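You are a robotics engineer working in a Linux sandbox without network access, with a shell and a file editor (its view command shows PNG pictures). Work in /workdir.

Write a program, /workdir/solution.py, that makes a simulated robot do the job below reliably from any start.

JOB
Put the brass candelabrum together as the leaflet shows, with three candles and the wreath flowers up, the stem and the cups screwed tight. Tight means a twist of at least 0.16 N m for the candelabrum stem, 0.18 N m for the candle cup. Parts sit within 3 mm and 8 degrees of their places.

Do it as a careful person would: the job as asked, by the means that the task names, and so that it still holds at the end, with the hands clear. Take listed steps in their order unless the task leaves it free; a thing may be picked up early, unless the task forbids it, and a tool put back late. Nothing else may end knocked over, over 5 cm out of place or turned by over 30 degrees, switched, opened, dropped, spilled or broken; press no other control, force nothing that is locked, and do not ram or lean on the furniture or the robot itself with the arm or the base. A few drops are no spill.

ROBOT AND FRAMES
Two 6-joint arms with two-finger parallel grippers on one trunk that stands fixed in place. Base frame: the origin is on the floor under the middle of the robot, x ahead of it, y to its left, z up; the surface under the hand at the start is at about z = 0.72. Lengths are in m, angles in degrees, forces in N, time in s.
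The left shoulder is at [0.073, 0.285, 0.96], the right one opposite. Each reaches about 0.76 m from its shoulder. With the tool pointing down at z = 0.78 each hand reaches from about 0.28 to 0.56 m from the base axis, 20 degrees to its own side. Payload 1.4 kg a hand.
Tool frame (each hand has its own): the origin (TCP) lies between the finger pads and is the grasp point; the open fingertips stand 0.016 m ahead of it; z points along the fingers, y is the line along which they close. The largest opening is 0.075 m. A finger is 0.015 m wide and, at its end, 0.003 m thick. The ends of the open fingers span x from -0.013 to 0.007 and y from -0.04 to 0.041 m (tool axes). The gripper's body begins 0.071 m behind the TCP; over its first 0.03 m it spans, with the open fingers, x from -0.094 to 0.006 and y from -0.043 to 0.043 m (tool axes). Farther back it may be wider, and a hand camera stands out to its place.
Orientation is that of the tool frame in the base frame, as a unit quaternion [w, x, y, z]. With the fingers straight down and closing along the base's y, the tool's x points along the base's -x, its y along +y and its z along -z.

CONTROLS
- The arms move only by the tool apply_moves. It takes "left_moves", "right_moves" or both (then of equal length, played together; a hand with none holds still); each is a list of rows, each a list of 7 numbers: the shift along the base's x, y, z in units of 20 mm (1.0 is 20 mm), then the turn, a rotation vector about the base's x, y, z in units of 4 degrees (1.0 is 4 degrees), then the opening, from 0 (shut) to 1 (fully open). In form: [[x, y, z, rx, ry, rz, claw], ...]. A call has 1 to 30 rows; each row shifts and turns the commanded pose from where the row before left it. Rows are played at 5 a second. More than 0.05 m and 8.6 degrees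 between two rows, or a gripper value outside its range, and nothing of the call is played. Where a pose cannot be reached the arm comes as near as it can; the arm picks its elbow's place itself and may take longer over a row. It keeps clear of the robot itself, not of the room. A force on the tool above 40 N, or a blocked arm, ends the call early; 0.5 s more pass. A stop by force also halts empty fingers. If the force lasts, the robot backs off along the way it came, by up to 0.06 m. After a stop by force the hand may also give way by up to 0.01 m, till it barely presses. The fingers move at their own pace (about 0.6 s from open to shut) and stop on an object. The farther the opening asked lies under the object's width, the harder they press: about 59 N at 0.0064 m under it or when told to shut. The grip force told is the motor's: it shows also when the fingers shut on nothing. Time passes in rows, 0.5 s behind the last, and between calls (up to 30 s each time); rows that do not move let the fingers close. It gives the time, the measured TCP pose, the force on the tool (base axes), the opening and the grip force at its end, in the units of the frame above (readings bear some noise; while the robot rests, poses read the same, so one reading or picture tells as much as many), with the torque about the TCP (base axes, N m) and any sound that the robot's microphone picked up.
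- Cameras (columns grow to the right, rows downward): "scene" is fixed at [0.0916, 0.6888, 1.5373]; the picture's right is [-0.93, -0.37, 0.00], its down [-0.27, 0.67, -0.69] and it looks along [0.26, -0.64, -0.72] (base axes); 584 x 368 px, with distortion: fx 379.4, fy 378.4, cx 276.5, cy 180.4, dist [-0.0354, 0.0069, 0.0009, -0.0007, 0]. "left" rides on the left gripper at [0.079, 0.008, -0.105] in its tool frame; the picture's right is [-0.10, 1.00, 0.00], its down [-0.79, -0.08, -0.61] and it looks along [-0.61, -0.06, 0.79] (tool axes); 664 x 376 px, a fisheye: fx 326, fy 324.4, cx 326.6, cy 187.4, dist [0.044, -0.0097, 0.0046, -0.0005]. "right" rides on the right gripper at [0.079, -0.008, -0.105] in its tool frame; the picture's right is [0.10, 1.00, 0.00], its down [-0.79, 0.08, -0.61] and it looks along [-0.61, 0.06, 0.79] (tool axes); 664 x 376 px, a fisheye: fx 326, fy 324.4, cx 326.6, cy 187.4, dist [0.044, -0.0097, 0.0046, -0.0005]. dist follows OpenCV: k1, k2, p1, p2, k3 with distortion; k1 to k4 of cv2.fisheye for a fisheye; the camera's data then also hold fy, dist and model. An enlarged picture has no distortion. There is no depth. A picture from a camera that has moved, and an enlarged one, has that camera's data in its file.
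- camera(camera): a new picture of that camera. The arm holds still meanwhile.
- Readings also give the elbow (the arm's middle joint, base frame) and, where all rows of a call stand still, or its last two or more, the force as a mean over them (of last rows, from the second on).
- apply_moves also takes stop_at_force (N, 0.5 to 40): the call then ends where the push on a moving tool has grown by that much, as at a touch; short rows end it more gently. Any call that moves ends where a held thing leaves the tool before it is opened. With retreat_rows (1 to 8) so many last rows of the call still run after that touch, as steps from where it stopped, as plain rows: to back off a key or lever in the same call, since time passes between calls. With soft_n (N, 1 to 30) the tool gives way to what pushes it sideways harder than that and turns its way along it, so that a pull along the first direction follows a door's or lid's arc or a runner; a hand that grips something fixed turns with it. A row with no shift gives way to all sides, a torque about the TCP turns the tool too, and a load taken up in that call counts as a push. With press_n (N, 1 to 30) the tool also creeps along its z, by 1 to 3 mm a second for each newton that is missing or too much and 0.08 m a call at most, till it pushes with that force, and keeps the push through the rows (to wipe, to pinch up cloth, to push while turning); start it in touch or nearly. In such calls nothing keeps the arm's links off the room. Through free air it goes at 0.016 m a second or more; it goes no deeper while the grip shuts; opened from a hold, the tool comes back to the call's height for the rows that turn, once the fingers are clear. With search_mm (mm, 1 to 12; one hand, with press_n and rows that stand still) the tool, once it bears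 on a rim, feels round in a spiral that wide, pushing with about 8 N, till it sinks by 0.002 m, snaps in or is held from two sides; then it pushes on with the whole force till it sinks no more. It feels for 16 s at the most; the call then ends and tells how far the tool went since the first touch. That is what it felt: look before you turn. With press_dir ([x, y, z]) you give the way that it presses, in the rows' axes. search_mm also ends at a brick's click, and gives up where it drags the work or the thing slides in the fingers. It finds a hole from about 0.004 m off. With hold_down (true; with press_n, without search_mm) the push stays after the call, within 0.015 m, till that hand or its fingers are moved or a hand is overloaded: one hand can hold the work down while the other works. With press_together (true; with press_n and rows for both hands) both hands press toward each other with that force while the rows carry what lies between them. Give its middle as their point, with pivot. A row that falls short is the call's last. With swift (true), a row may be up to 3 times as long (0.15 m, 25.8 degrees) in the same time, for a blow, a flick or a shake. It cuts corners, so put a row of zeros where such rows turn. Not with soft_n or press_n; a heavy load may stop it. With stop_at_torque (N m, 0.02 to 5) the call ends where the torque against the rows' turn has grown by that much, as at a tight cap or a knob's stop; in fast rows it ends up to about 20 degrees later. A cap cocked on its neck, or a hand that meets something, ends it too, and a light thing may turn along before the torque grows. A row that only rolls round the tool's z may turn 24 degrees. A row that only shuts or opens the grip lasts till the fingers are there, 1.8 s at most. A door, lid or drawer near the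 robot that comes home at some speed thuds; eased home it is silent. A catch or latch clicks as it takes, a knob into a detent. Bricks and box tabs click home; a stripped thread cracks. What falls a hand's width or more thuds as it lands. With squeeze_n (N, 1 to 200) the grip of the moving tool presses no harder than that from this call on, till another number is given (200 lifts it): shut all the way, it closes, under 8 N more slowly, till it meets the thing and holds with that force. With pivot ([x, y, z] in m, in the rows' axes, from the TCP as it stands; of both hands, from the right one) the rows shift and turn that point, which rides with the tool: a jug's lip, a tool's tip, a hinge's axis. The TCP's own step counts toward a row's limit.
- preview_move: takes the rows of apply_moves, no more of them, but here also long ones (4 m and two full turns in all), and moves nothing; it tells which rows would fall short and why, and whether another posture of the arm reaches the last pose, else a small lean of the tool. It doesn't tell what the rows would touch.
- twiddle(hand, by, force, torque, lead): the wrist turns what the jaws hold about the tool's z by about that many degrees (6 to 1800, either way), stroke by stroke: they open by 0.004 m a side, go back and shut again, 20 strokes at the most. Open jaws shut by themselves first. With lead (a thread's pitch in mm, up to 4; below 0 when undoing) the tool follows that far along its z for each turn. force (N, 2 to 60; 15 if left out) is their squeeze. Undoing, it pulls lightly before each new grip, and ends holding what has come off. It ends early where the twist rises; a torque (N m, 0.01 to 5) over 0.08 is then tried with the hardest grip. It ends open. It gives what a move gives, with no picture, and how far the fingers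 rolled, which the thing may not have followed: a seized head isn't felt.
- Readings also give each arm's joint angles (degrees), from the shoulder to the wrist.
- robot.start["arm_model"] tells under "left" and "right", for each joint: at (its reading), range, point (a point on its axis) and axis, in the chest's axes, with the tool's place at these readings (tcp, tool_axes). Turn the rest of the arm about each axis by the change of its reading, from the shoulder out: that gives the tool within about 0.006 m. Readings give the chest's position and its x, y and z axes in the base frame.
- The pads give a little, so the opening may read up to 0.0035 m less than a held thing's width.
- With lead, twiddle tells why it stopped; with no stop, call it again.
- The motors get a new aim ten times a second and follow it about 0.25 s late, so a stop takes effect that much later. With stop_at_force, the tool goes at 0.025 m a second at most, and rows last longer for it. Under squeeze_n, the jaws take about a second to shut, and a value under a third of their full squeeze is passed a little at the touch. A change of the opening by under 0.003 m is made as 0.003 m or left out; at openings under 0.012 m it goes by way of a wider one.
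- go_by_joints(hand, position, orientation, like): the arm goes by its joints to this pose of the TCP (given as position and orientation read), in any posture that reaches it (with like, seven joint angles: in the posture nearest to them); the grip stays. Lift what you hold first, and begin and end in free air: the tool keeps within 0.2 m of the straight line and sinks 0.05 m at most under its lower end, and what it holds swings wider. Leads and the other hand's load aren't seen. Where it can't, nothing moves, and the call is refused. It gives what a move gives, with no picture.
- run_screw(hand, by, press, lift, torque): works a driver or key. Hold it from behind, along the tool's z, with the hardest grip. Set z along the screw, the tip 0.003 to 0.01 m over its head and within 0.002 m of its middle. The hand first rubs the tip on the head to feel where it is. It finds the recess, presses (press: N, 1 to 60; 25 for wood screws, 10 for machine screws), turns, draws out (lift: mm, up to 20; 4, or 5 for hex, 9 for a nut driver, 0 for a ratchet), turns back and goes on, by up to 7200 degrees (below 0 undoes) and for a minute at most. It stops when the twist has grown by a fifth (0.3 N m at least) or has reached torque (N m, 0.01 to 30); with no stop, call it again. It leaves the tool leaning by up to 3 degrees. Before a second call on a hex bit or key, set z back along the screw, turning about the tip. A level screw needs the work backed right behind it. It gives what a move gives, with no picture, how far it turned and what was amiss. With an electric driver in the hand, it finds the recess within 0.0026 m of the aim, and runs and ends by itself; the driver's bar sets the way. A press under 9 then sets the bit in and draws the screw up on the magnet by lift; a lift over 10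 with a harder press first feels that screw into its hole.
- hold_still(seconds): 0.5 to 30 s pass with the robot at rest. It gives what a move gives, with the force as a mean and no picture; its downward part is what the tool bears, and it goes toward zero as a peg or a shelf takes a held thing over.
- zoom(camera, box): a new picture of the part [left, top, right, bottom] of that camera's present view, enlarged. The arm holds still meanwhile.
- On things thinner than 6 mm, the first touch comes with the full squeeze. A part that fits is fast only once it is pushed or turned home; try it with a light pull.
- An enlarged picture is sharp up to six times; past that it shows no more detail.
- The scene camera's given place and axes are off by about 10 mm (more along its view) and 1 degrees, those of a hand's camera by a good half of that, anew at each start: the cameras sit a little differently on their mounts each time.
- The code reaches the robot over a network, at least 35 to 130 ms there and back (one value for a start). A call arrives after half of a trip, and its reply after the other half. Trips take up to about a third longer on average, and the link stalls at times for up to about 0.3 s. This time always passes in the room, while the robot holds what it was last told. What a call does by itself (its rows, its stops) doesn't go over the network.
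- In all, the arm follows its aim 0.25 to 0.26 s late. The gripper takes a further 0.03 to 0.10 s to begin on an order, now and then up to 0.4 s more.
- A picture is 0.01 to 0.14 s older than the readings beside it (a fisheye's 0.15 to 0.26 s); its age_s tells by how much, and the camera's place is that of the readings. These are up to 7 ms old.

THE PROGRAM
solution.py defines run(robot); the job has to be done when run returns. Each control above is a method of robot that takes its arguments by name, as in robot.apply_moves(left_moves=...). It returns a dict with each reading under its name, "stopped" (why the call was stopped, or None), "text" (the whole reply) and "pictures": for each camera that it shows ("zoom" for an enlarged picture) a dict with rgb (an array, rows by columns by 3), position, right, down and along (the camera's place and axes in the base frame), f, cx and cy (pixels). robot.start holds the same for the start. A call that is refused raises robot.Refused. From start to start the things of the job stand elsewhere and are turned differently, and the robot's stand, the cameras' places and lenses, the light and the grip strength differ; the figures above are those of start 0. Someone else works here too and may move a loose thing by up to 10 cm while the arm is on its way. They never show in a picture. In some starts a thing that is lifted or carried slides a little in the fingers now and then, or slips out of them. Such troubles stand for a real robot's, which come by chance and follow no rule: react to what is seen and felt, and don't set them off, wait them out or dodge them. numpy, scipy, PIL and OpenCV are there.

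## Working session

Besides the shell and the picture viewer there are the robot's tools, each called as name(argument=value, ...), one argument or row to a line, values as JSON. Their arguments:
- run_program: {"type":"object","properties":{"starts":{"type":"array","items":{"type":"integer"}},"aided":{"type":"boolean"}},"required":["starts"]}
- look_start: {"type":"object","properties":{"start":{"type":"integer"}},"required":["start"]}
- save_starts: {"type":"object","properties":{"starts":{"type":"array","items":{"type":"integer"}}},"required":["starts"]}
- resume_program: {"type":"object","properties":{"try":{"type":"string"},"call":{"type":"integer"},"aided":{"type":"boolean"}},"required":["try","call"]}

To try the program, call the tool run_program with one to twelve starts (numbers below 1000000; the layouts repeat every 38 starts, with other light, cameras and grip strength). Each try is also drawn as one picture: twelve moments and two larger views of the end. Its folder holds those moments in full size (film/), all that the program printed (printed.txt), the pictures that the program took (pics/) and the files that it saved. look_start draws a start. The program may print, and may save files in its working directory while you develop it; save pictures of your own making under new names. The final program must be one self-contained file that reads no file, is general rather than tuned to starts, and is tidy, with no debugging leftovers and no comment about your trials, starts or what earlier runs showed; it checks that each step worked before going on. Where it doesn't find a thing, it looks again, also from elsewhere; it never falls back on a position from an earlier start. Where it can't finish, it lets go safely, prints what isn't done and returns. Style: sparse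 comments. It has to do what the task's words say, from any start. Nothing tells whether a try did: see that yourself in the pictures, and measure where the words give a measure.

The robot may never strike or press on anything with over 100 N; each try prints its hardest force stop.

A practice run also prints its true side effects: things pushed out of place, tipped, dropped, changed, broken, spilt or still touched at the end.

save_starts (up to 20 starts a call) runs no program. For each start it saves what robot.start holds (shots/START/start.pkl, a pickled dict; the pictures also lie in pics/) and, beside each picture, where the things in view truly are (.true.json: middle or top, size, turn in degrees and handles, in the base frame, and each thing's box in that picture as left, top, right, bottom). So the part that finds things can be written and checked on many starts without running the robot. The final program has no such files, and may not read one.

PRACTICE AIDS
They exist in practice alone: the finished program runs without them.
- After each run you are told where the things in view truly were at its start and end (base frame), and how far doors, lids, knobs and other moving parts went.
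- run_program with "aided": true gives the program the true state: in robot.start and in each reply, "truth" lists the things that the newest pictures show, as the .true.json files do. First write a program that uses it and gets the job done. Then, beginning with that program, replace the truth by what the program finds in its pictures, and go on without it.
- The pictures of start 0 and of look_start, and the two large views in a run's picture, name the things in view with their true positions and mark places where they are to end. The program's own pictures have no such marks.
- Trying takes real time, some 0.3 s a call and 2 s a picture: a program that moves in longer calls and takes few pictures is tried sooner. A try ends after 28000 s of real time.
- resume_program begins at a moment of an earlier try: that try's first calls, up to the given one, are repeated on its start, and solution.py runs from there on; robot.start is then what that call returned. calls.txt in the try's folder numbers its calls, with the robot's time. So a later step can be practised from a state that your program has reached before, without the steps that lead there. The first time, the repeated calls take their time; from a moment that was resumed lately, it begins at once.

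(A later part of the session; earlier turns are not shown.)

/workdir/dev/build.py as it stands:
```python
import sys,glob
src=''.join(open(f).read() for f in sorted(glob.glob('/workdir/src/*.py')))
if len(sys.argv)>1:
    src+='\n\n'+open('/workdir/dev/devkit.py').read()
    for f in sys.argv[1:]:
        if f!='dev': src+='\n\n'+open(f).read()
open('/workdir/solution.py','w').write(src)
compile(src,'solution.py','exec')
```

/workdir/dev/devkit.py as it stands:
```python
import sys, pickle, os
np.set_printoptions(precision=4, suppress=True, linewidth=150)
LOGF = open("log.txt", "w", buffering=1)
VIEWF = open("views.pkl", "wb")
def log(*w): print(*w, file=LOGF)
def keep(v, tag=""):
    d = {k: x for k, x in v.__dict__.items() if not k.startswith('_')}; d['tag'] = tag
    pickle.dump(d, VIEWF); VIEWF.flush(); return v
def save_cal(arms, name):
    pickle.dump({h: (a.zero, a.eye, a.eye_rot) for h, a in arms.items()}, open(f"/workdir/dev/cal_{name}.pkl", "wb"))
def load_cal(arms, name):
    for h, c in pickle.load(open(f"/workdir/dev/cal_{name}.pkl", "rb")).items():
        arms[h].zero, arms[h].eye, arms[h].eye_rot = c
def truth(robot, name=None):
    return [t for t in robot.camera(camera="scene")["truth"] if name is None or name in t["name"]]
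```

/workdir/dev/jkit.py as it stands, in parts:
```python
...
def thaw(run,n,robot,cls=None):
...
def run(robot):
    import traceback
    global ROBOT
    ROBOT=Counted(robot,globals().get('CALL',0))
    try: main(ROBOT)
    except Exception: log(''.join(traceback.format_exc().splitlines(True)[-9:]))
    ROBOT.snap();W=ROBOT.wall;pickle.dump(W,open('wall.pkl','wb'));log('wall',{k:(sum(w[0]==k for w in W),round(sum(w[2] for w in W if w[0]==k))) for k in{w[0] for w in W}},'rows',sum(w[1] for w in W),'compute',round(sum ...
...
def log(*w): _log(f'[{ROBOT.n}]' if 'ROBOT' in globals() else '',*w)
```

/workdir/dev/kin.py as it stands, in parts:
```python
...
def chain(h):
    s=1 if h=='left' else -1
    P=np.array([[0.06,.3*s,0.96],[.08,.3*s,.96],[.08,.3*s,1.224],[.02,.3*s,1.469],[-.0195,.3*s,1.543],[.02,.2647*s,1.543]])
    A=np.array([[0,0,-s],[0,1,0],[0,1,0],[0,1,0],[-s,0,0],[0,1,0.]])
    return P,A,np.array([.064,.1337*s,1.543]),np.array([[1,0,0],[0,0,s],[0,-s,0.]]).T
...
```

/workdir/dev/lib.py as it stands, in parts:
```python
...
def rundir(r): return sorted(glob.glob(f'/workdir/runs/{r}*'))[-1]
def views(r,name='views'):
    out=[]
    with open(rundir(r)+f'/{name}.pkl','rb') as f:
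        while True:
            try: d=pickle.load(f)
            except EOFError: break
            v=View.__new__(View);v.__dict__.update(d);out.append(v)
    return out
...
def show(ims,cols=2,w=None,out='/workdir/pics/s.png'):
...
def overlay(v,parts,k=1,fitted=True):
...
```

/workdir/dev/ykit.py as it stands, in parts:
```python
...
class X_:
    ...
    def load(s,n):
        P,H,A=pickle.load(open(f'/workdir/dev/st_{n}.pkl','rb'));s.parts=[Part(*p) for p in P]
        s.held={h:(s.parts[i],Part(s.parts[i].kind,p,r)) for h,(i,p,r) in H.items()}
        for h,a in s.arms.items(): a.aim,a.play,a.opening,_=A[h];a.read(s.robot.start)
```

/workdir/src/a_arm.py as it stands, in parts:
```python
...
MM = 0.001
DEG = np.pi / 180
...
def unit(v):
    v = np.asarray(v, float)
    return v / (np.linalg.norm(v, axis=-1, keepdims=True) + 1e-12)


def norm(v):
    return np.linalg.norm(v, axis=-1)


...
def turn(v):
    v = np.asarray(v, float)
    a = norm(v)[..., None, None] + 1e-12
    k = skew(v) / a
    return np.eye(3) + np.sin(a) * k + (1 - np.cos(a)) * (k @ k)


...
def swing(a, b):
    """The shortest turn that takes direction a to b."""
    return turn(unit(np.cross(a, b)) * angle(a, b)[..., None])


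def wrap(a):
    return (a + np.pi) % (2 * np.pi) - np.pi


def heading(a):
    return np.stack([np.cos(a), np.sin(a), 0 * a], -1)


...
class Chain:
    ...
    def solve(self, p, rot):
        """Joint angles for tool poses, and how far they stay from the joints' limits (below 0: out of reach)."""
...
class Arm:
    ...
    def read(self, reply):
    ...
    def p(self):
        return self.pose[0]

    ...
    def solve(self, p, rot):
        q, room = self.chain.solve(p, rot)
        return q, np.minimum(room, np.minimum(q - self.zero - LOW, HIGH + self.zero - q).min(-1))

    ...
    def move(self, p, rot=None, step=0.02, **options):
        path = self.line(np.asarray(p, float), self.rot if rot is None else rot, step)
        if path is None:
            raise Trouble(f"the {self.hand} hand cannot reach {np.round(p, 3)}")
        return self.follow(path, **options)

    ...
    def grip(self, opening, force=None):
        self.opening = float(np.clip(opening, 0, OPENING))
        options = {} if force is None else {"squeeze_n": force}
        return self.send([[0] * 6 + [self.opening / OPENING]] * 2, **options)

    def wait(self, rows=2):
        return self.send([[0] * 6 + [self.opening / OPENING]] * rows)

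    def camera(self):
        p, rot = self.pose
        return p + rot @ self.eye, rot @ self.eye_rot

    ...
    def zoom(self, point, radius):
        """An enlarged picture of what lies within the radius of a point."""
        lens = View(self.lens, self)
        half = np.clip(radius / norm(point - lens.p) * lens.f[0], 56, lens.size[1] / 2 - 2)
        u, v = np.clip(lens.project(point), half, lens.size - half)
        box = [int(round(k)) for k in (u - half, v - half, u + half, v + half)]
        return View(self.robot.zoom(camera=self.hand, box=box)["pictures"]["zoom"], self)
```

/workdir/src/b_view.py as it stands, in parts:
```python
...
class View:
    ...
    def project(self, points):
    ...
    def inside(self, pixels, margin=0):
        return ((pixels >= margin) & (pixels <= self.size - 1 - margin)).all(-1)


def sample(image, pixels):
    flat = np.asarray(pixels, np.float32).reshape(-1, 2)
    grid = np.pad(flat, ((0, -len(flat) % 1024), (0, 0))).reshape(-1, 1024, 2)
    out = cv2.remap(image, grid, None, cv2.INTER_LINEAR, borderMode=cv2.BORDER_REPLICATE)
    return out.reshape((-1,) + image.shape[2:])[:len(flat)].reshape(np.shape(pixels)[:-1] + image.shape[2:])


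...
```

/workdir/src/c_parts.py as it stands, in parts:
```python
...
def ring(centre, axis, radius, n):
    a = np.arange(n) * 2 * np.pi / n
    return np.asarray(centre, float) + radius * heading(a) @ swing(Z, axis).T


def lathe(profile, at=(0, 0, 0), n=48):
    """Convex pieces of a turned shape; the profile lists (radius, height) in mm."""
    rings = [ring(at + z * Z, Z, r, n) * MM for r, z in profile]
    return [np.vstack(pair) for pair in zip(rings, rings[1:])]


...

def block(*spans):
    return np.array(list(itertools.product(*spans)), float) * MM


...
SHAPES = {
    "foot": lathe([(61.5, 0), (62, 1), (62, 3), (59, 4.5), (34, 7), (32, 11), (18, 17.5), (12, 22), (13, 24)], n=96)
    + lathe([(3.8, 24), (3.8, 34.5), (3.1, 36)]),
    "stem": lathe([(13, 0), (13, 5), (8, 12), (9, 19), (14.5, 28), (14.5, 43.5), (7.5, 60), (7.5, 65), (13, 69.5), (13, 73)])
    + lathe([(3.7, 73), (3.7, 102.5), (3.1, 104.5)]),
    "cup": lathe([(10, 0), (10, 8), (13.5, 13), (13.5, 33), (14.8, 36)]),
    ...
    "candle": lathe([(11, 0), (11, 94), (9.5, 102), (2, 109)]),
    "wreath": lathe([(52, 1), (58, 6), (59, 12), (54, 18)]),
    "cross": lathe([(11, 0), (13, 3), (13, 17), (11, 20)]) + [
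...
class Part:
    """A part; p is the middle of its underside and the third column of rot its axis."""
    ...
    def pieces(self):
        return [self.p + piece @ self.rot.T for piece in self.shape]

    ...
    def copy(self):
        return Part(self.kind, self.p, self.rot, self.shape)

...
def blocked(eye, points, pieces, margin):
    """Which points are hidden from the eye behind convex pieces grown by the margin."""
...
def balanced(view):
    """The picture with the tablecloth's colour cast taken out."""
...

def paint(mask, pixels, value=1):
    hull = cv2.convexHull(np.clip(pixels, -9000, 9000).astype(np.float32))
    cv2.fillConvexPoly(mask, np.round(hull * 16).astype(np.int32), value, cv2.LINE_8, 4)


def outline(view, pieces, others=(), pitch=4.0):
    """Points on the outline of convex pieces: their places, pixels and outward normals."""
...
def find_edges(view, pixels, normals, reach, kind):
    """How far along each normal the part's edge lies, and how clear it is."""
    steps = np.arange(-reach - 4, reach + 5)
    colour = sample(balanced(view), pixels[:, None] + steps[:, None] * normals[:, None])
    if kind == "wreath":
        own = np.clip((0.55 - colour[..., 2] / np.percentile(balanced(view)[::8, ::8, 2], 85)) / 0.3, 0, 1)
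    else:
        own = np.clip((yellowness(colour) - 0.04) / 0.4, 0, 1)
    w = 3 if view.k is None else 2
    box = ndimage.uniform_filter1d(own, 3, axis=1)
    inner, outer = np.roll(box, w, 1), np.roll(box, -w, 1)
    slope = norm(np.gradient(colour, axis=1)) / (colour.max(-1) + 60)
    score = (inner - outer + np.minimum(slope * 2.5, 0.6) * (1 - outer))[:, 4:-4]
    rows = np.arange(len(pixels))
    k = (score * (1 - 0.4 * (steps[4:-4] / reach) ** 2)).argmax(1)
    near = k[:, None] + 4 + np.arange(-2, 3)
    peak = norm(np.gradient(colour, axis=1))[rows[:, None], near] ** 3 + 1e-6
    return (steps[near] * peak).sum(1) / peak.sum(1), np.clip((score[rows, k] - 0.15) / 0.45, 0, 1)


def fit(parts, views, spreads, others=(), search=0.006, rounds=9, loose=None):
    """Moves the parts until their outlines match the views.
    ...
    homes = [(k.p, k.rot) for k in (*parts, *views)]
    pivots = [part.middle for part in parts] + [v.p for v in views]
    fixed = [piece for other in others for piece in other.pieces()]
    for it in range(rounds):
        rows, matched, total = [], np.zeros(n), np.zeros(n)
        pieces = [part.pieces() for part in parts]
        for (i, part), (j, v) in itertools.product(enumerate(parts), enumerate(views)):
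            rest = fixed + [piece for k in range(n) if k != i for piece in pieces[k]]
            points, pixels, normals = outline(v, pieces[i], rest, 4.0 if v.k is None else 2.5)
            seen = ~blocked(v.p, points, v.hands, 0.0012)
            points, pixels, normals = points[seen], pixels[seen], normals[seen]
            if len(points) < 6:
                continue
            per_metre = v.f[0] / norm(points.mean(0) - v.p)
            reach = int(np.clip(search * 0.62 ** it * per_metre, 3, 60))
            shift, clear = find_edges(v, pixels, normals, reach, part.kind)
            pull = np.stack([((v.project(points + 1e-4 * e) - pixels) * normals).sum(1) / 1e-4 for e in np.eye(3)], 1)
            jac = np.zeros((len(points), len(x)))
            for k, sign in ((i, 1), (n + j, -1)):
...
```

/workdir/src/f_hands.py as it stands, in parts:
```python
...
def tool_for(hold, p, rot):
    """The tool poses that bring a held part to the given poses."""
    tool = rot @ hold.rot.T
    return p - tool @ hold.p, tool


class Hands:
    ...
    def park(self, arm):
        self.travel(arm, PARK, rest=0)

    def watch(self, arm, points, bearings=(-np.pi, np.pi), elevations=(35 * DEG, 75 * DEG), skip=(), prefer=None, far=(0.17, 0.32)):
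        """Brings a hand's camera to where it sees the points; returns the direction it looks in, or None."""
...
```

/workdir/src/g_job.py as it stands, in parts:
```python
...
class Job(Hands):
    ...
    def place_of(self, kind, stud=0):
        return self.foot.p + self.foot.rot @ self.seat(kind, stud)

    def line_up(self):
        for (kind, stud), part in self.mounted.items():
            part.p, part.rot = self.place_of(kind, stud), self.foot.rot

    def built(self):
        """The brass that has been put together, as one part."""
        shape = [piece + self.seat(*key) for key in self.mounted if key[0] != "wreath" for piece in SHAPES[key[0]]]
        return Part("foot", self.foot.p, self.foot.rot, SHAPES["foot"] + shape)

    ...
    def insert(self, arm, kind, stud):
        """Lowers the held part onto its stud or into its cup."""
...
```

View /workdir/pics/s.png

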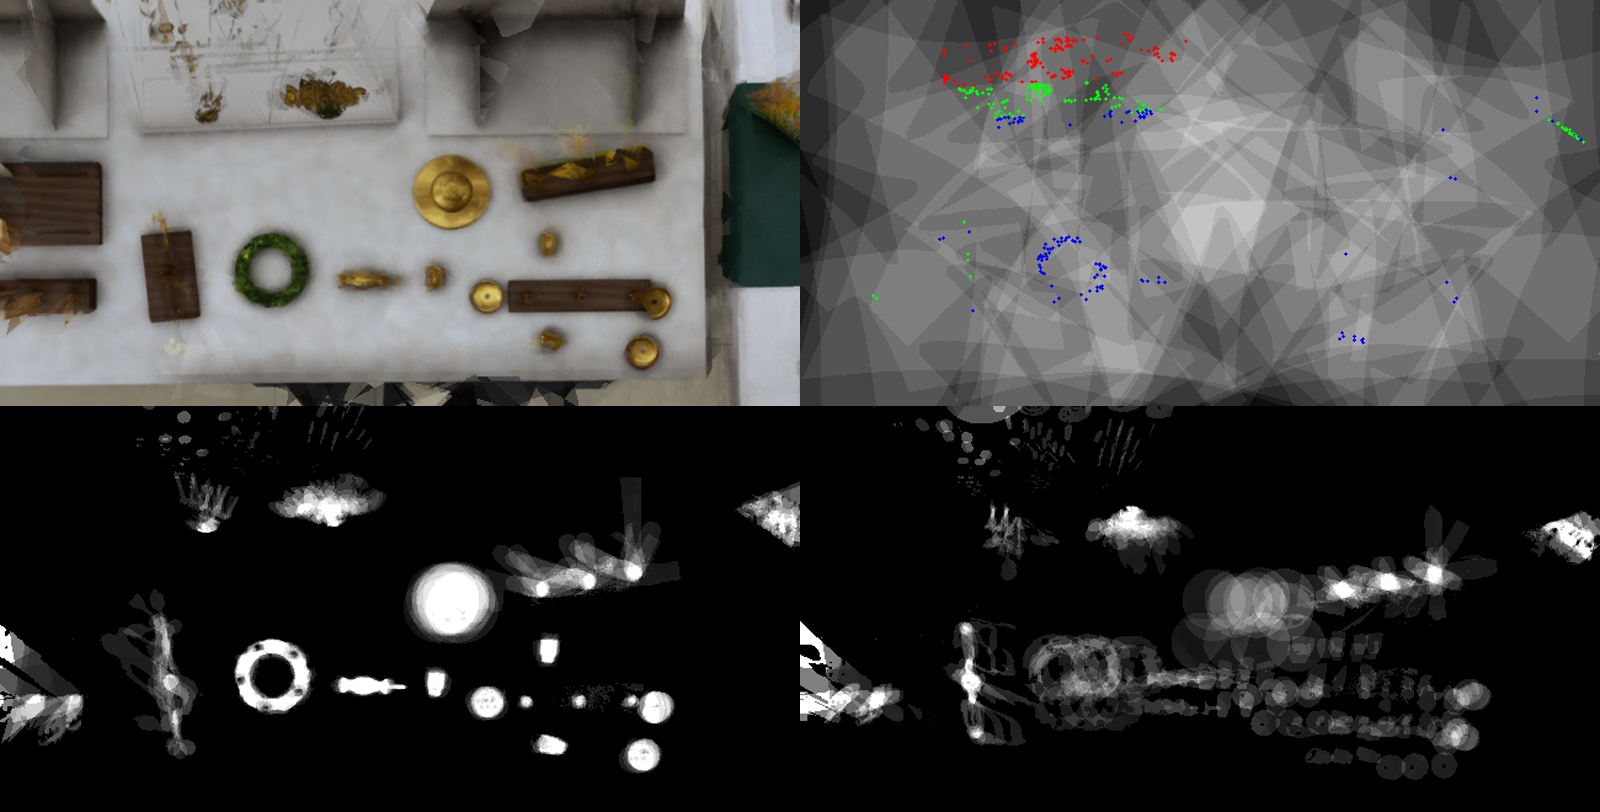

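```bash
cd /workdir && cat > dev/e21.py <<'EOF'
CALL=120
def main(robot):
    job=thaw('043',CALL,robot);arm=job.arms[0];part=arm.part
    for a in job.arms: a.chain.offset=np.zeros(3)
    def tr():
        T={t['name']:t for t in robot.camera(camera='right')['truth']};w=T['box wreath']
        return np.round((np.array(w['centre'])-T['candelabrum foot']['centre'])*1e3),w['tilt'],w['foot_top_z']
    c=job.place_of('wreath');rot=swing(part.axis,Z)@part.rot;hold=arm.hold
    out=unit((arm.p-c)*[1,1,0]);side=np.cross(Z,out);log(out,c)
    for a,b,h in[(0,0,4),(4,0,4),(-4,0,4),(0,4,4),(0,-4,4),(7,0,5),(0,7,5),(-3,3,8),(0,0,8)]:
        goal=c+(a*out+b*side+h*Z)*MM
        arm.move(*tool_for(hold,goal+Z*.005,rot),step=.004,rest=1);arm.move(*tool_for(hold,goal,rot),step=.002,rest=1)
        t0=tr();e=(part.p-c)*1e3;f=arm.force;arm.grip(.032);arm.wait(2);log((a,b,h),'believed',np.round(e,1),f,'held',*t0,'free',*tr())
        arm.move(*tool_for(hold,c+Z*.002,rot),step=.002,rest=1,free=False);arm.grip(0,8);arm.wait(3);log('    gap',arm.gap)
        arm.move(arm.p+Z*.008,step=.003)
EOF
python3 dev/build.py dev/jkit.py dev/e21.py; python3 - <<'EOF'
import sys;sys.path.insert(0,'/workdir/dev');import lay,numpy as np
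for s in range(38):
    T=lay.truth(s);o=[]
    for t in T:
        if 'leaflet' in t['name'] and t['centre'][0]>.5 and abs(t['centre'][1])<.9: o.append((t['name'][:6],t['centre'][0],t['centre'][1],t['yaw']))
    P=[t for t in T if t['name'] in('candelabrum foot','candelabrum stem','candle cup','drip pan','table candle','box wreath','cross arm')]
    far=max(P,key=lambda t:t['centre'][0]);print(s,len(P),far['name'][-6:],far['centre'][:2],min(t['centre'][0] for t in P),min(t['centre'][1] for t in P),*o)
EOF
```

```text
0 13 candle [0.516, -0.336] 0.22 -0.368 ('rattle', 0.671, -0.21, 90.0)
1 13 candle [0.519, -0.337] 0.226 -0.412 ('rattle', 0.671, -0.26, 90.0)
2 13 le cup [0.485, -0.171] 0.21 -0.449
3 13 m stem [0.581, 0.016] 0.275 -0.471
4 13 candle [0.473, -0.021] 0.24 -0.362 ('candel', 0.659, 0.312, -89.0)
5 13 le cup [0.536, -0.46] 0.292 -0.46
6 13 le cup [0.532, -0.051] 0.272 -0.286 ('candel', 0.7, 0.35, -79.0)
7 13 le cup [0.606, -0.371] 0.34 -0.371
8 13 le cup [0.511, -0.075] 0.284 -0.413
9 13 candle [0.502, -0.194] 0.227 -0.453
10 13 le cup [0.642, 0.067] 0.338 -0.339
11 13 candle [0.556, -0.092] 0.267 -0.352 ('rattle', 0.721, -0.16, 90.0)
12 13 m stem [0.56, 0.063] 0.246 -0.427
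13 13 wreath [0.659, 0.165] 0.36 -0.348
14 13 m stem [0.532, 0.272] 0.219 -0.251 ('rattle', 0.671, -0.16, 90.0)
15 13 candle [0.559, -0.399] 0.315 -0.471
16 13 le cup [0.552, 0.061] 0.274 -0.322
17 13 candle [0.568, -0.404] 0.293 -0.404
18 13 le cup [0.57, -0.461] 0.3 -0.509
19 13 candle [0.572, -0.45] 0.265 -0.489
20 13 le cup [0.535, -0.031] 0.214 -0.415 ('rattle', 0.671, -0.21, 90.0)
21 13 candle [0.613, -0.244] 0.313 -0.244
22 13 candle [0.549, -0.025] 0.29 -0.352 ('rattle', 0.721, -0.16, 90.0)
23 13 le cup [0.581, 0.064] 0.282 -0.388 ('rattle', 0.721, -0.26, 90.0)
24 13 le cup [0.544, -0.257] 0.266 -0.322
25 13 candle [0.608, -0.245] 0.332 -0.445
26 13 le cup [0.537, -0.083] 0.221 -0.454
27 13 le cup [0.575, 0.016] 0.266 -0.308 ('rattle', 0.721, -0.11, 90.0)
28 13 candle [0.572, -0.241] 0.304 -0.523 ('rattle', 0.721, -0.31, 90.0)
29 13 candle [0.556, -0.119] 0.273 -0.341
30 13 candle [0.491, -0.313] 0.246 -0.406 ('candel', 0.655, 0.265, -90.0)
31 13 candle [0.536, -0.174] 0.29 -0.35
32 13 le cup [0.515, 0.082] 0.231 -0.434 ('rattle', 0.671, -0.26, 90.0)
33 13 le cup [0.585, -0.079] 0.291 -0.472
34 13 le cup [0.521, -0.003] 0.264 -0.368 ('rattle', 0.671, -0.16, 90.0)
35 13 le cup [0.529, -0.045] 0.216 -0.389
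36 13 ip pan [0.623, 0.148] 0.344 -0.271
37 13 candle [0.523, -0.378] 0.266 -0.378
```

resume_program(
  try="043_start1",
  call=120,
  aided=true,
)

```text
start 1: the program ran to its end; ended at 380 s after 90 calls; force stops 0; side effects: candle wreath is still touched; picture: runs/048_start1/film.png
truly, at the start (base frame, m): candelabrum foot middle [0.232, 0.021, 0.738], turned 5.0 degrees; box wreath middle [0.407, 0.115, 0.73], turned -168.0 degrees; cross arm middle [0.447, 0.319, 0.771], turned -17.0 degrees; drip pan middle [0.406, -0.298, 0.726], turned -157.0 degrees; table candle middle [0.498, -0.189, 0.783], turned -82.0 degrees; drip pan middle [0.236, -0.103, 0.726], turned 114.0 degrees; table candle middle [0.508, -0.263, 0.783], turned -82.0 degrees; drip pan middle [0.241, -0.301, 0.726], turned -116.0 degrees; table candle middle [0.519, -0.337, 0.783], turned -82.0 degrees; candelabrum stem middle [0.278, 0.26, 0.734], turned 150.0 degrees; candle cup middle [0.226, -0.218, 0.734], turned -113.0 degrees; candle cup middle [0.232, -0.409, 0.734], turned 61.0 degrees; candle cup middle [0.456, -0.412, 0.734], turned -166.0 degrees; drip pan board middle [0.31, -0.295, 0.731], turned -90.0 degrees; candle block middle [0.508, -0.263, 0.733], turned -82.0 degrees; rattle leaflet middle [0.671, -0.26, 0.853], turned 90.0 degrees
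truly, at the end (base frame, m): candelabrum foot middle [0.327, -0.018, 0.738], turned 4.0 degrees; box wreath middle [0.324, -0.019, 0.746], turned -159.0 degrees; cross arm middle [0.447, 0.319, 0.771], turned -17.0 degrees; drip pan middle [0.406, -0.298, 0.726], turned -157.0 degrees; table candle middle [0.498, -0.189, 0.783], turned -82.0 degrees; drip pan middle [0.236, -0.103, 0.726], turned 114.0 degrees; table candle middle [0.508, -0.263, 0.783], turned -82.0 degrees; drip pan middle [0.241, -0.301, 0.726], turned -116.0 degrees; table candle middle [0.519, -0.337, 0.783], turned -82.0 degrees; candelabrum stem middle [0.327, -0.018, 0.796], turned -32.0 degrees; candle cup middle [0.226, -0.218, 0.734], turned -113.0 degrees; candle cup middle [0.232, -0.409, 0.734], turned 61.0 degrees; candle cup middle [0.456, -0.412, 0.734], turned -166.0 degrees; drip pan board middle [0.31, -0.295, 0.731], turned -90.0 degrees; candle block middle [0.508, -0.263, 0.733], turned -82.0 degrees; branch stand middle [0.447, 0.319, 0.759], turned -107.0 degrees
```

```bash
cd /workdir && cat runs/048*/log.txt | cut -c1-260
```

```text
[120] [0.366  0.9306 0.    ] [ 0.3244 -0.0185  0.724 ]
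[126] (0, 0, 4) believed [ 3.1 -1.6  3.5] [-2.3  2.9  0.7] held [ 4. -4.  2.] 1 [0.727, 0.752] free [ 3. -3. -2.] 0 [0.726, 0.747]
[129]     gap 0.0255
[136] (4, 0, 4) believed [-0.5  3.6  3.1] [-4.8  2.7  1.8] held [-4.  2.  0.] 2 [0.725, 0.751] free [-4.  2. -2.] 0 [0.726, 0.747]
[139]     gap 0.0243
[146] (-4, 0, 4) believed [-3.8 -1.5  2.2] [-1.5  0.9  1.7] held [-4. -4. -1.] 0 [0.726, 0.748] free [-4. -4. -2.] 0 [0.726, 0.747]
[149]     gap 0.0234
[156] (0, 4, 4) believed [-3.6  2.   2.5] [0.1 1.3 1.2] held [-4.  0. -1.] 0 [0.726, 0.748] free [-4.  0. -2.] 0 [0.726, 0.747]
[159]     gap 0.0234
[166] (0, -4, 4) believed [ 2.7 -1.7  2.9] [-3.4  3.2 -0.2] held [ 0. -2.  0.] 0 [0.727, 0.749] free [ 0. -2. -2.] 0 [0.726, 0.747]
[169]     gap 0.0228
[176] (7, 0, 5) believed [3.3 5.2 4.3] [-2.9  1.5  1. ] held [ 2.  3. -1.] 0 [0.726, 0.747] free [ 2.  3. -2.] 0 [0.726, 0.747]
[179]     gap 0.0228
[186] (0, 7, 5) believed [-6.5  4.7  3.5] [-0.8  0.9  2.9] held [-6.  2. -1.] 1 [0.726, 0.749] free [-6.  2. -2.] 0 [0.726, 0.747]
[189]     gap 0.0246
[196] (-3, 3, 8) believed [-6.  -1.2  6.2] [0.6 0.6 1.4] held [-9. -1.  3.] 1 [0.729, 0.752] free [-6. -1. -2.] 0 [0.726, 0.747]
[199]     gap 0.0255
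[206] (0, 0, 8) believed [-2.4  1.8  5.2] [0.9 0.  1. ] held [-5.  1.  1.] 1 [0.727, 0.751] free [-5.  1. -2.] 0 [0.726, 0.747]
[209]     gap 0.0267
[210] wall {'camera': (18, 17), 'apply_moves': (72, 99)} rows 208 compute 0
```

```bash
cd /workdir
python3 - <<'EOF'
s=open('src/c_parts.py').read()
s=s.replace('''def block(*spans):''','''def torus(radius, wide, high, n=20):
    section = heading(np.arange(12) * np.pi / 6) @ [wide * X, high * Z, Y] + [radius, 0, high]
    cuts = [section @ turn(Z * k * 2 * np.pi / n).T * MM for k in range(n + 1)]
    return [np.vstack(pair) for pair in zip(cuts, cuts[1:])]


def block(*spans):''')
s=s.replace('"wreath": lathe([(52, 1), (58, 6), (59, 12), (54, 18)]),','"wreath": torus(47, 12, 10.5),')
s=s.replace('''        own = np.clip((0.55 - colour[..., 2] / np.percentile(balanced(view)[::8, ::8, 2], 85)) / 0.3, 0, 1)
''','''        own = greenness(colour)
''')
s=s.replace('''def paint(''','''def greenness(colour):
    red, green, blue = np.moveaxis(colour, -1, 0)
    return np.clip((green - red + 0.35 * np.maximum(24 - green, 0)) / (0.12 * green + 4), 0, 1) * (blue < 0.7 * green + 12)


def paint(''')
open('src/c_parts.py','w').write(s)
EOF
cat > dev/t13.py <<'EOF'
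exec(open('dev/lib.py').read());exec(open('dev/jkit.py').read().split('def run(')[0])
V=views('043');ims=[]
def one(call,vs,held):
    job=thaw('043',call,None);w=[p for p in job.parts if p.kind=='wreath'][0];w.shape=SHAPES['wreath']
    b=job.built();b.shape=SHAPES['foot']+[k+Z*.024 for k in SHAPES['stem']]
    r=fit([w,b],vs,[[.004,.004,.002 if held else .002,.03,.03,1e-3],[.004,.004,.002,.005,.005,1e-3]])
    print(call,[round(k[0],2) for k in r],(w.p-b.p)*1e3,w.axis,np.sqrt(np.diag(r[0][1]))[:3]*1e3)
    for v in vs: ims.append(overlay(v,[w,b]));ims.append((greenness(balanced(v))*255).astype(np.uint8))
one(119,V[0:2],1);one(141,[V[3]],0);one(141,[V[5]],0)
job=thaw('043',120,None);print('old',(job.arms[0].part.p-job.foot.p)*1e3)
show(ims[:8],4,400)
EOF
python3 dev/t13.py
```

```text
119 [np.float64(0.81), np.float64(0.66)] [-3.3237  3.0425 19.7292] [ 0.0058 -0.0101  0.9999] [0.5662 0.9663 0.5498]
141 [np.float64(0.99), np.float64(0.6)] [ 0.8155 -1.0289  2.3814] [ 0.0119 -0.0007  0.9999] [1.4643 1.7282 1.7722]
141 [np.float64(0.95), np.float64(0.54)] [ 0.7735 -0.943   0.0477] [ 0.0105 -0.0011  0.9999] [1.5957 1.9788 1.7121]
old [-4.2903  4.2664 20.6428]
```

View /workdir/pics/s.png

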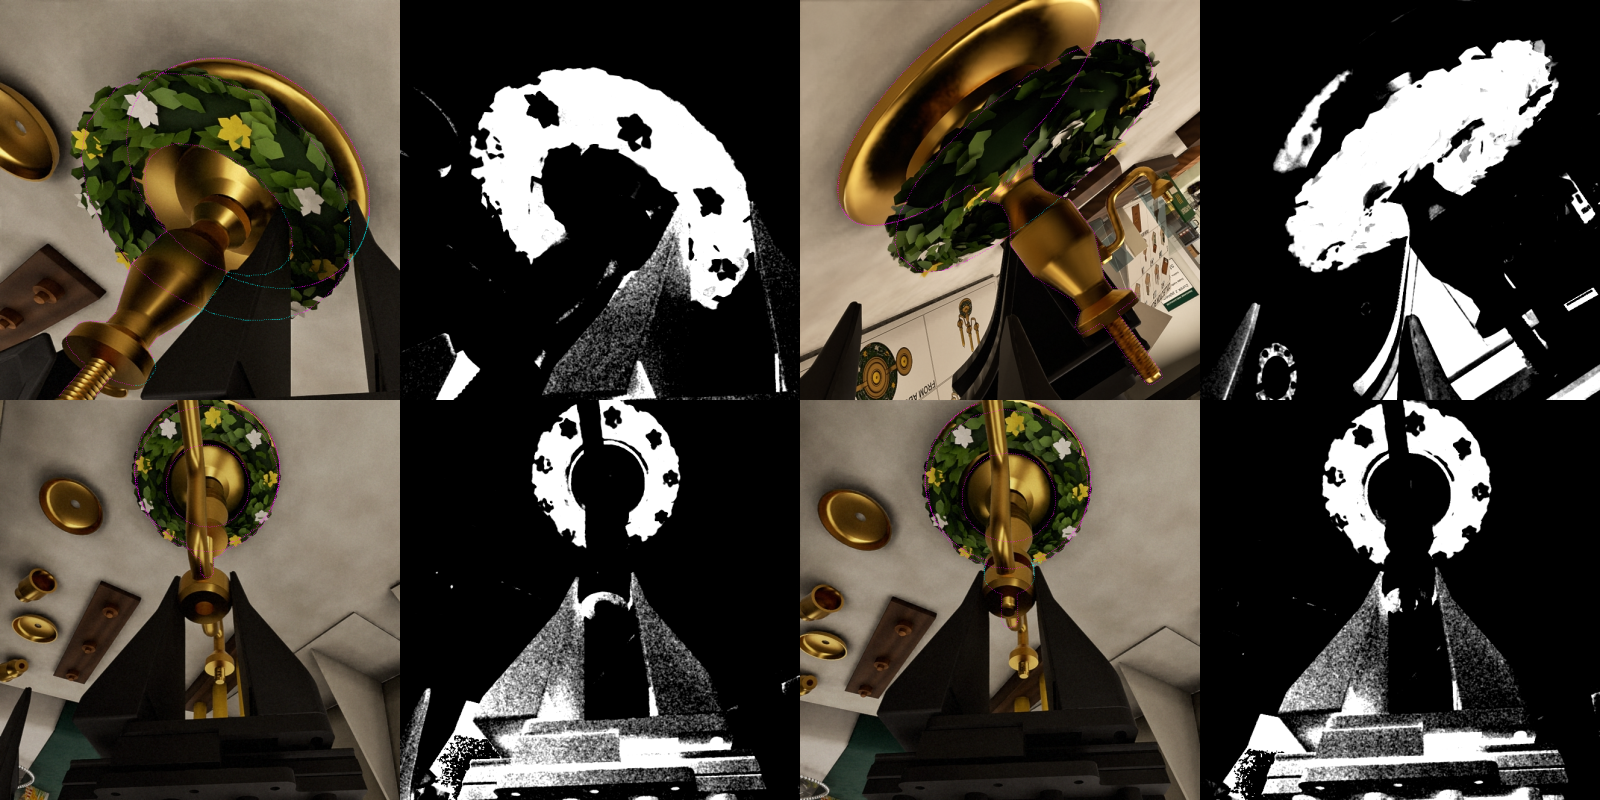

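```bash
cd /workdir && cat > dev/e21.py <<'EOF'
CALL=120
def main(robot):
    job=thaw('043',CALL,robot);arm=job.arms[0];part=arm.part;o=arm.other
    for a in job.arms: a.chain.offset=np.zeros(3)
    def tr():
        T={t['name']:t for t in robot.camera(camera='right')['truth']};w=T['box wreath']
        return (np.array(w['centre'])-T['candelabrum foot']['centre'])*1e3,w['yaw'],w['size']
    c=job.place_of('wreath');rot=swing(part.axis,Z)@part.rot;hold=arm.hold
    pts=ring(c+Z*.015,Z,.047,12);rec=[];skip=[part,job.foot,job.mounted['stem',0]]
    job.watch(o,pts,elevations=(48*DEG,62*DEG),skip=skip)
    for a,b in[(0,0),(3,1),(-2,3),(0,-3),(1,1)]:
        goal=c+np.array([a,b,4])*MM
        arm.move(*tool_for(hold,goal+Z*.005,rot),step=.004,rest=1);arm.move(*tool_for(hold,goal,rot),step=.002,rest=1)
        h=[keep(k.zoom(c+Z*.02,.075),'held') for k in(arm,o)];t0=tr();b0=part.copy()
        q=arm.q;arm.part=None;arm.grip(.032);arm.wait(2);p,r=arm.pose;arm.move(p+Z*.05,r,rest=2)
        [keep(k.zoom(c+Z*.02,.075),'free') for k in(arm,o)];t1=tr();rec.append((b0.p,b0.rot,t0,t1));log(t0,t1)
        if (a,b)==(1,1): break
        arm.move(p-Z*.002,r,step=.006,rest=1,free=False);arm.grip(0,8);arm.wait(3);arm.part=part;arm.move(arm.p+Z*.008,step=.003)
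    pickle.dump(rec,open('rec.pkl','wb'));arm.hold=None;job.mounted['wreath',0]=part;job.line_up();arm.grip(.075)
    for k in(arm,o):
        job.park(k.other)
        for el in(35,50,70):
            job.watch(k,pts,elevations=((el-5)*DEG,(el+8)*DEG),skip=skip);keep(k.zoom(c+Z*.02,.075),f'{k.hand}{el}')
EOF
python3 dev/build.py dev/jkit.py dev/e21.py
```

```text
(no output)
```

resume_program(
  try="043_start1",
  call=120,
  aided=true,
)

```text
start 1: the program ran to its end; ended at 384 s after 87 calls; force stops 0; side effects: none; picture: runs/049_start1/film.png
truly, at the start (base frame, m): candelabrum foot middle [0.232, 0.021, 0.738], turned 5.0 degrees; box wreath middle [0.407, 0.115, 0.73], turned -168.0 degrees; cross arm middle [0.447, 0.319, 0.771], turned -17.0 degrees; drip pan middle [0.406, -0.298, 0.726], turned -157.0 degrees; table candle middle [0.498, -0.189, 0.783], turned -82.0 degrees; drip pan middle [0.236, -0.103, 0.726], turned 114.0 degrees; table candle middle [0.508, -0.263, 0.783], turned -82.0 degrees; drip pan middle [0.241, -0.301, 0.726], turned -116.0 degrees; table candle middle [0.519, -0.337, 0.783], turned -82.0 degrees; candelabrum stem middle [0.278, 0.26, 0.734], turned 150.0 degrees; candle cup middle [0.226, -0.218, 0.734], turned -113.0 degrees; candle cup middle [0.232, -0.409, 0.734], turned 61.0 degrees; candle cup middle [0.456, -0.412, 0.734], turned -166.0 degrees; drip pan board middle [0.31, -0.295, 0.731], turned -90.0 degrees; candle block middle [0.508, -0.263, 0.733], turned -82.0 degrees; rattle leaflet middle [0.671, -0.26, 0.853], turned 90.0 degrees
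truly, at the end (base frame, m): candelabrum foot middle [0.326, -0.018, 0.738], turned 4.0 degrees; box wreath middle [0.327, -0.024, 0.736], turned -172.0 degrees; cross arm middle [0.447, 0.319, 0.771], turned -17.0 degrees; drip pan middle [0.406, -0.298, 0.726], turned -157.0 degrees; table candle middle [0.498, -0.189, 0.783], turned -82.0 degrees; drip pan middle [0.236, -0.103, 0.726], turned 114.0 degrees; table candle middle [0.508, -0.263, 0.783], turned -82.0 degrees; drip pan middle [0.241, -0.301, 0.726], turned -116.0 degrees; table candle middle [0.519, -0.337, 0.783], turned -82.0 degrees; candelabrum stem middle [0.326, -0.018, 0.796], turned -32.0 degrees; candle cup middle [0.226, -0.218, 0.734], turned -113.0 degrees; candle cup middle [0.232, -0.409, 0.734], turned 61.0 degrees; candle cup middle [0.456, -0.412, 0.734], turned -166.0 degrees; branch stand middle [0.447, 0.319, 0.759], turned -107.0 degrees; drip pan board middle [0.31, -0.295, 0.731], turned -90.0 degrees; grooved post middle [0.32, 0.64, 0.784], turned 180.0 degrees
```

```bash
cd /workdir && python3 - <<'EOF'
s=open('src/c_parts.py').read()
s=s.replace('''            points, pixels, normals = outline(v, pieces[i], rest, 4.0 if v.k is None else 2.5)
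            seen = ~blocked(v.p, points, v.hands, 0.0012)
''','''            alike = [] if part.kind == "wreath" else rest
            points, pixels, normals = outline(v, pieces[i], alike, 4.0 if v.k is None else 2.5)
            seen = ~blocked(v.p, points, v.hands + ([] if alike else [piece for piece in rest if piece[:, 2].max() > part.p[2] + 0.015]), 0.0012)
''')
open('src/c_parts.py','w').write(s)
EOF
cat runs/049*/log.txt | cut -c1-200; cat > dev/t13.py <<'EOF'
exec(open('dev/lib.py').read());exec(open('dev/jkit.py').read().split('def run(')[0])
V=views('049');R=pickle.load(open(rundir('049')+'/rec.pkl','rb'));ims=[];np.set_printoptions(precision=1)
job=thaw('043',120,None)
def one(vs,w,t,held,tag,draw=0):
    b=Part('foot',job.foot.p,np.eye(3),SHAPES['foot']+[k+Z*.024 for k in SHAPES['stem']])
    if not held: w=Part('wreath',b.p+Z*.006)
    r=fit([w,b],vs,[[.004,.004,.002,.03,.03,1e-3] if held else [.004,.004,.001,.005,.005,1e-3],[.003,.003,.001,.005,.005,1e-3]],loose=[1.5e-3]*len(vs))
    print(tag,[round(float(k[0]),2) for k in r],'err',((w.p-b.p)*1e3-t)[:2],'z',round((w.p-b.p)[2]*1e3,1),'base',(b.p-job.foot.p)*1e3,np.sqrt(np.diag(r[0][1]))[:2]*1e3)
    if draw: ims.extend(overlay(v,[w,b]) for v in vs)
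for i,(p,rot,t0,t1) in enumerate(R):
    one(V[4*i:4*i+2],Part('wreath',p,rot),t0[0],1,'held',i==0);one(V[4*i+2:4*i+4],None,t1[0],0,'free',i==0)
for v in V[20:]: one([v],None,t1[0],0,v.tag)
for k in range(3): one([V[20+k],V[23+k]],None,t1[0],0,'pair',k>0)
show(ims[:8],4,400)
EOF
python3 dev/t13.py
```

```text
[132] (array([ 1., -2.,  0.]), -171.0, [0.12, 0.12, 0.021]) (array([ 1., -2., -2.]), -170.0, [0.12, 0.12, 0.021])
[147] (array([ 5., -2.,  4.]), -170.0, [0.12, 0.12, 0.021]) (array([ 5., -2., -2.]), -169.0, [0.12, 0.12, 0.021])
[162] (array([-1.,  1., -1.]), -169.0, [0.12, 0.12, 0.021]) (array([-1.,  1., -2.]), -169.0, [0.12, 0.12, 0.021])
[177] (array([ 5., -6.,  7.]), -170.0, [0.12, 0.12, 0.021]) (array([ 3., -5., -2.]), -170.0, [0.12, 0.12, 0.021])
[192] (array([ 0., -6., -1.]), -172.0, [0.12, 0.12, 0.021]) (array([ 0., -6., -2.]), -172.0, [0.12, 0.12, 0.021])
[207] wall {'zoom': (26, 25), 'camera': (10, 9), 'apply_moves': (51, 89)} rows 297 compute 2
held [0.54, 0.74] err [ 1.6 -0.7] z 6.3 base [-0.3  0.2  0.7] [1.1 1.1]
free [0.55, 0.64] err [2.1 1.5] z 5.0 base [-0.6  0.   0.7] [1.1 1.1]
held [0.72, 0.72] err [-0.6 -1.1] z 10.4 base [-0.1  0.2  0.6] [1.1 1.1]
free [0.54, 0.66] err [-2.7  0.8] z 5.6 base [-0.3  0.7  0.6] [1.1 1.1]
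held [0.53, 0.7] err [-2.   0.3] z 5.1 base [-0.1  0.9  0.7] [1.1 1.1]
free [0.49, 0.66] err [-0.3 -2.3] z 7.0 base [-0.1  0.5 -0.2] [1.1 1.1]
held [0.68, 0.74] err [-1.9 -0.2] z 12.5 base [-0.4 -0.2  0.7] [1.1 1.1]
free [0.5, 0.65] err [-2.3  0.6] z 5.2 base [-0.3 -0.   0.6] [1.1 1.1]
held [0.36, 0.64] err [0.5 8.2] z 17.3 base [ 0.1 -1.2  0.6] [1.1 1.2]
free [0.6, 0.55] err [1.  1.1] z 4.4 base [-0.3 -0.3  1.3] [1.1 1.1]
left35 [0.63, 0.81] err [-1.3  5. ] z 7.9 base [ 0.1  0.4 -1. ] [1.5 1.5]
left50 [0.64, 0.76] err [-0.8  3. ] z 7.5 base [ 0.   0.2 -0.8] [1.4 1.4]
left70 [0.65, 0.8] err [2.4 2.3] z 5.9 base [-0.1  0.3 -0.1] [1.4 1.4]
right35 [0.65, 0.84] err [ 3.3 -0.1] z 6.0 base [-0.8  0.7  0.1] [1.4 1.5]
right50 [0.51, 0.69] err [4.  5.5] z 4.9 base [-0.6  1.7  0.8] [1.4 1.5]
right70 [0.39, 0.44] err [3.8 4.5] z 5.5 base [-0.8  1.6  0.3] [1.4 1.5]
pair [0.55, 0.81] err [2.4 1.3] z 6.6 base [-0.6  0.4 -0.4] [1.1 1.1]
pair [0.5, 0.72] err [1.3 2.9] z 7.2 base [-0.4  0.8 -0.3] [1.1 1.1]
pair [0.52, 0.64] err [2.8 2.1] z 6.2 base [-0.6  0.9 -0.2] [1.1 1.1]
```

View /workdir/pics/s.png

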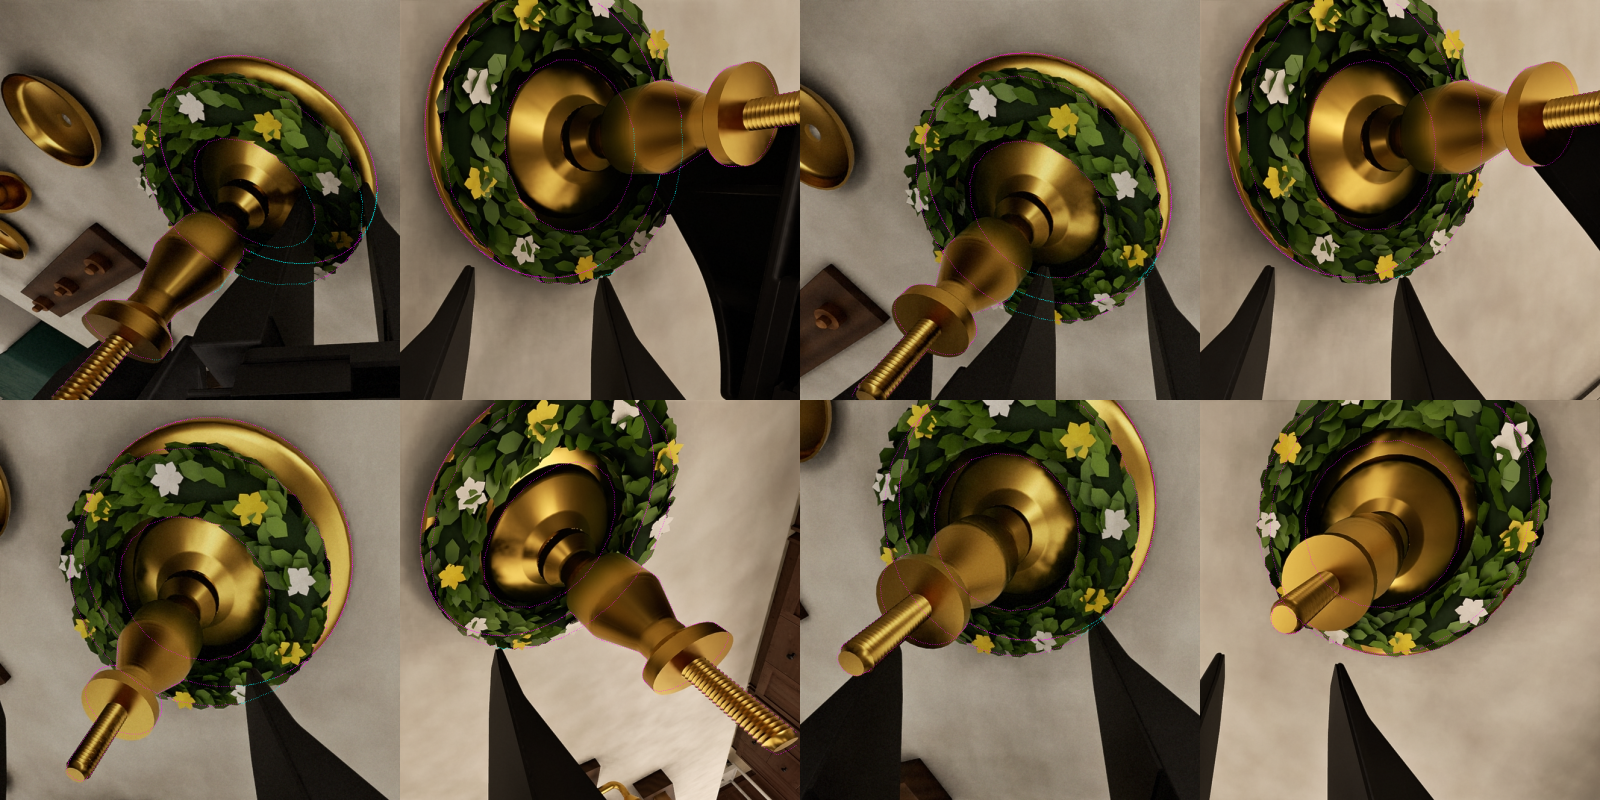

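```bash
cd /workdir && cat > dev/t13.py <<'EOF'
exec(open('dev/lib.py').read());exec(open('dev/jkit.py').read().split('def run(')[0])
V=views('049');R=pickle.load(open(rundir('049')+'/rec.pkl','rb'));ims=[];np.set_printoptions(precision=1)
job=thaw('043',120,None)
c=job.foot.p+[0,-.006,.006]
def flowers(v,c,h):
    g=np.arange(-.07,.07,.0005);G=c+np.stack([*np.meshgrid(g,g),np.full((len(g),)*2,h)],-1)
    uv=v.project(G);col=sample(balanced(v),uv);ok=v.inside(uv,2)
    white=np.percentile(balanced(v)[::8,::8,1],80)
    m=((col[...,0]>.97*col[...,1])&(col[...,1]>.42*white))|~ok
    m=ndimage.binary_opening(ndimage.binary_closing(m,iterations=2,border_value=1),iterations=2)
    L,n=ndimage.label(m);out=[]
    for k in range(1,n+1):
        P=G[L==k];a=len(P)*.25
        if 50<a<220 and .036<norm(P.mean(0)[:2]-c[:2])<.06: out.append((P.mean(0),a))
    im=np.clip(col,0,255).astype(np.uint8);im[m&~ndimage.binary_erosion(m)]=(255,0,255);ims.append(im)
    return out
rays=[]
for v in [V[18],V[19]]+V[20:]:
    for p,a in flowers(v,c,.021): rays.append((np.arctan2(*(p-c)[1::-1]),v.p,unit(p-v.p),a))
A=np.array([r[0] for r in rays]);done=np.zeros(len(A),bool)
for a in np.sort(A):
    k=(np.abs(wrap(A-a))<.25)&~done
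    if k.sum()<2: continue
    done|=k;O=[np.eye(3)-np.outer(rays[i][2],rays[i][2]) for i in np.flatnonzero(k)];P=[rays[i][1] for i in np.flatnonzero(k)]
    x=np.linalg.solve(sum(O),sum(o@p for o,p in zip(O,P)));d=(x-c)*1e3
    print(k.sum(),d,'r',round(np.hypot(*d[:2]),1),'ang',round(np.arctan2(d[1],d[0])/DEG,1),'res',np.round(np.mean([norm(o@(x-p)) for o,p in zip(O,P)])*1e3,1),np.mean([rays[i][3] for i in np.flatnonzero(k)]).round())
show(ims[:8],4,400)
EOF
python3 dev/t13.py
```

```text
2 [-37.4 -35.8  22.3] r 51.8 ang -136.3 res 0.0 67.0
2 [ -9.8 -51.8  21.7] r 52.7 ang -100.7 res 0.1 54.0
2 [ 21.6 -46.   23.4] r 50.8 ang -64.8 res 1.2 57.0
2 [ 45.3 -19.8  18.4] r 49.4 ang -23.6 res 0.3 96.0
2 [37.3 35.5 19.1] r 51.4 ang 43.6 res 0.3 90.0
3 [ 9.5 51.  19.2] r 51.9 ang 79.5 res 0.3 58.0
4 [-22.8  45.7  19.8] r 51.1 ang 116.5 res 0.3 93.0
4 [-45.7  25.6  22.5] r 52.3 ang 150.8 res 0.9 67.0
```

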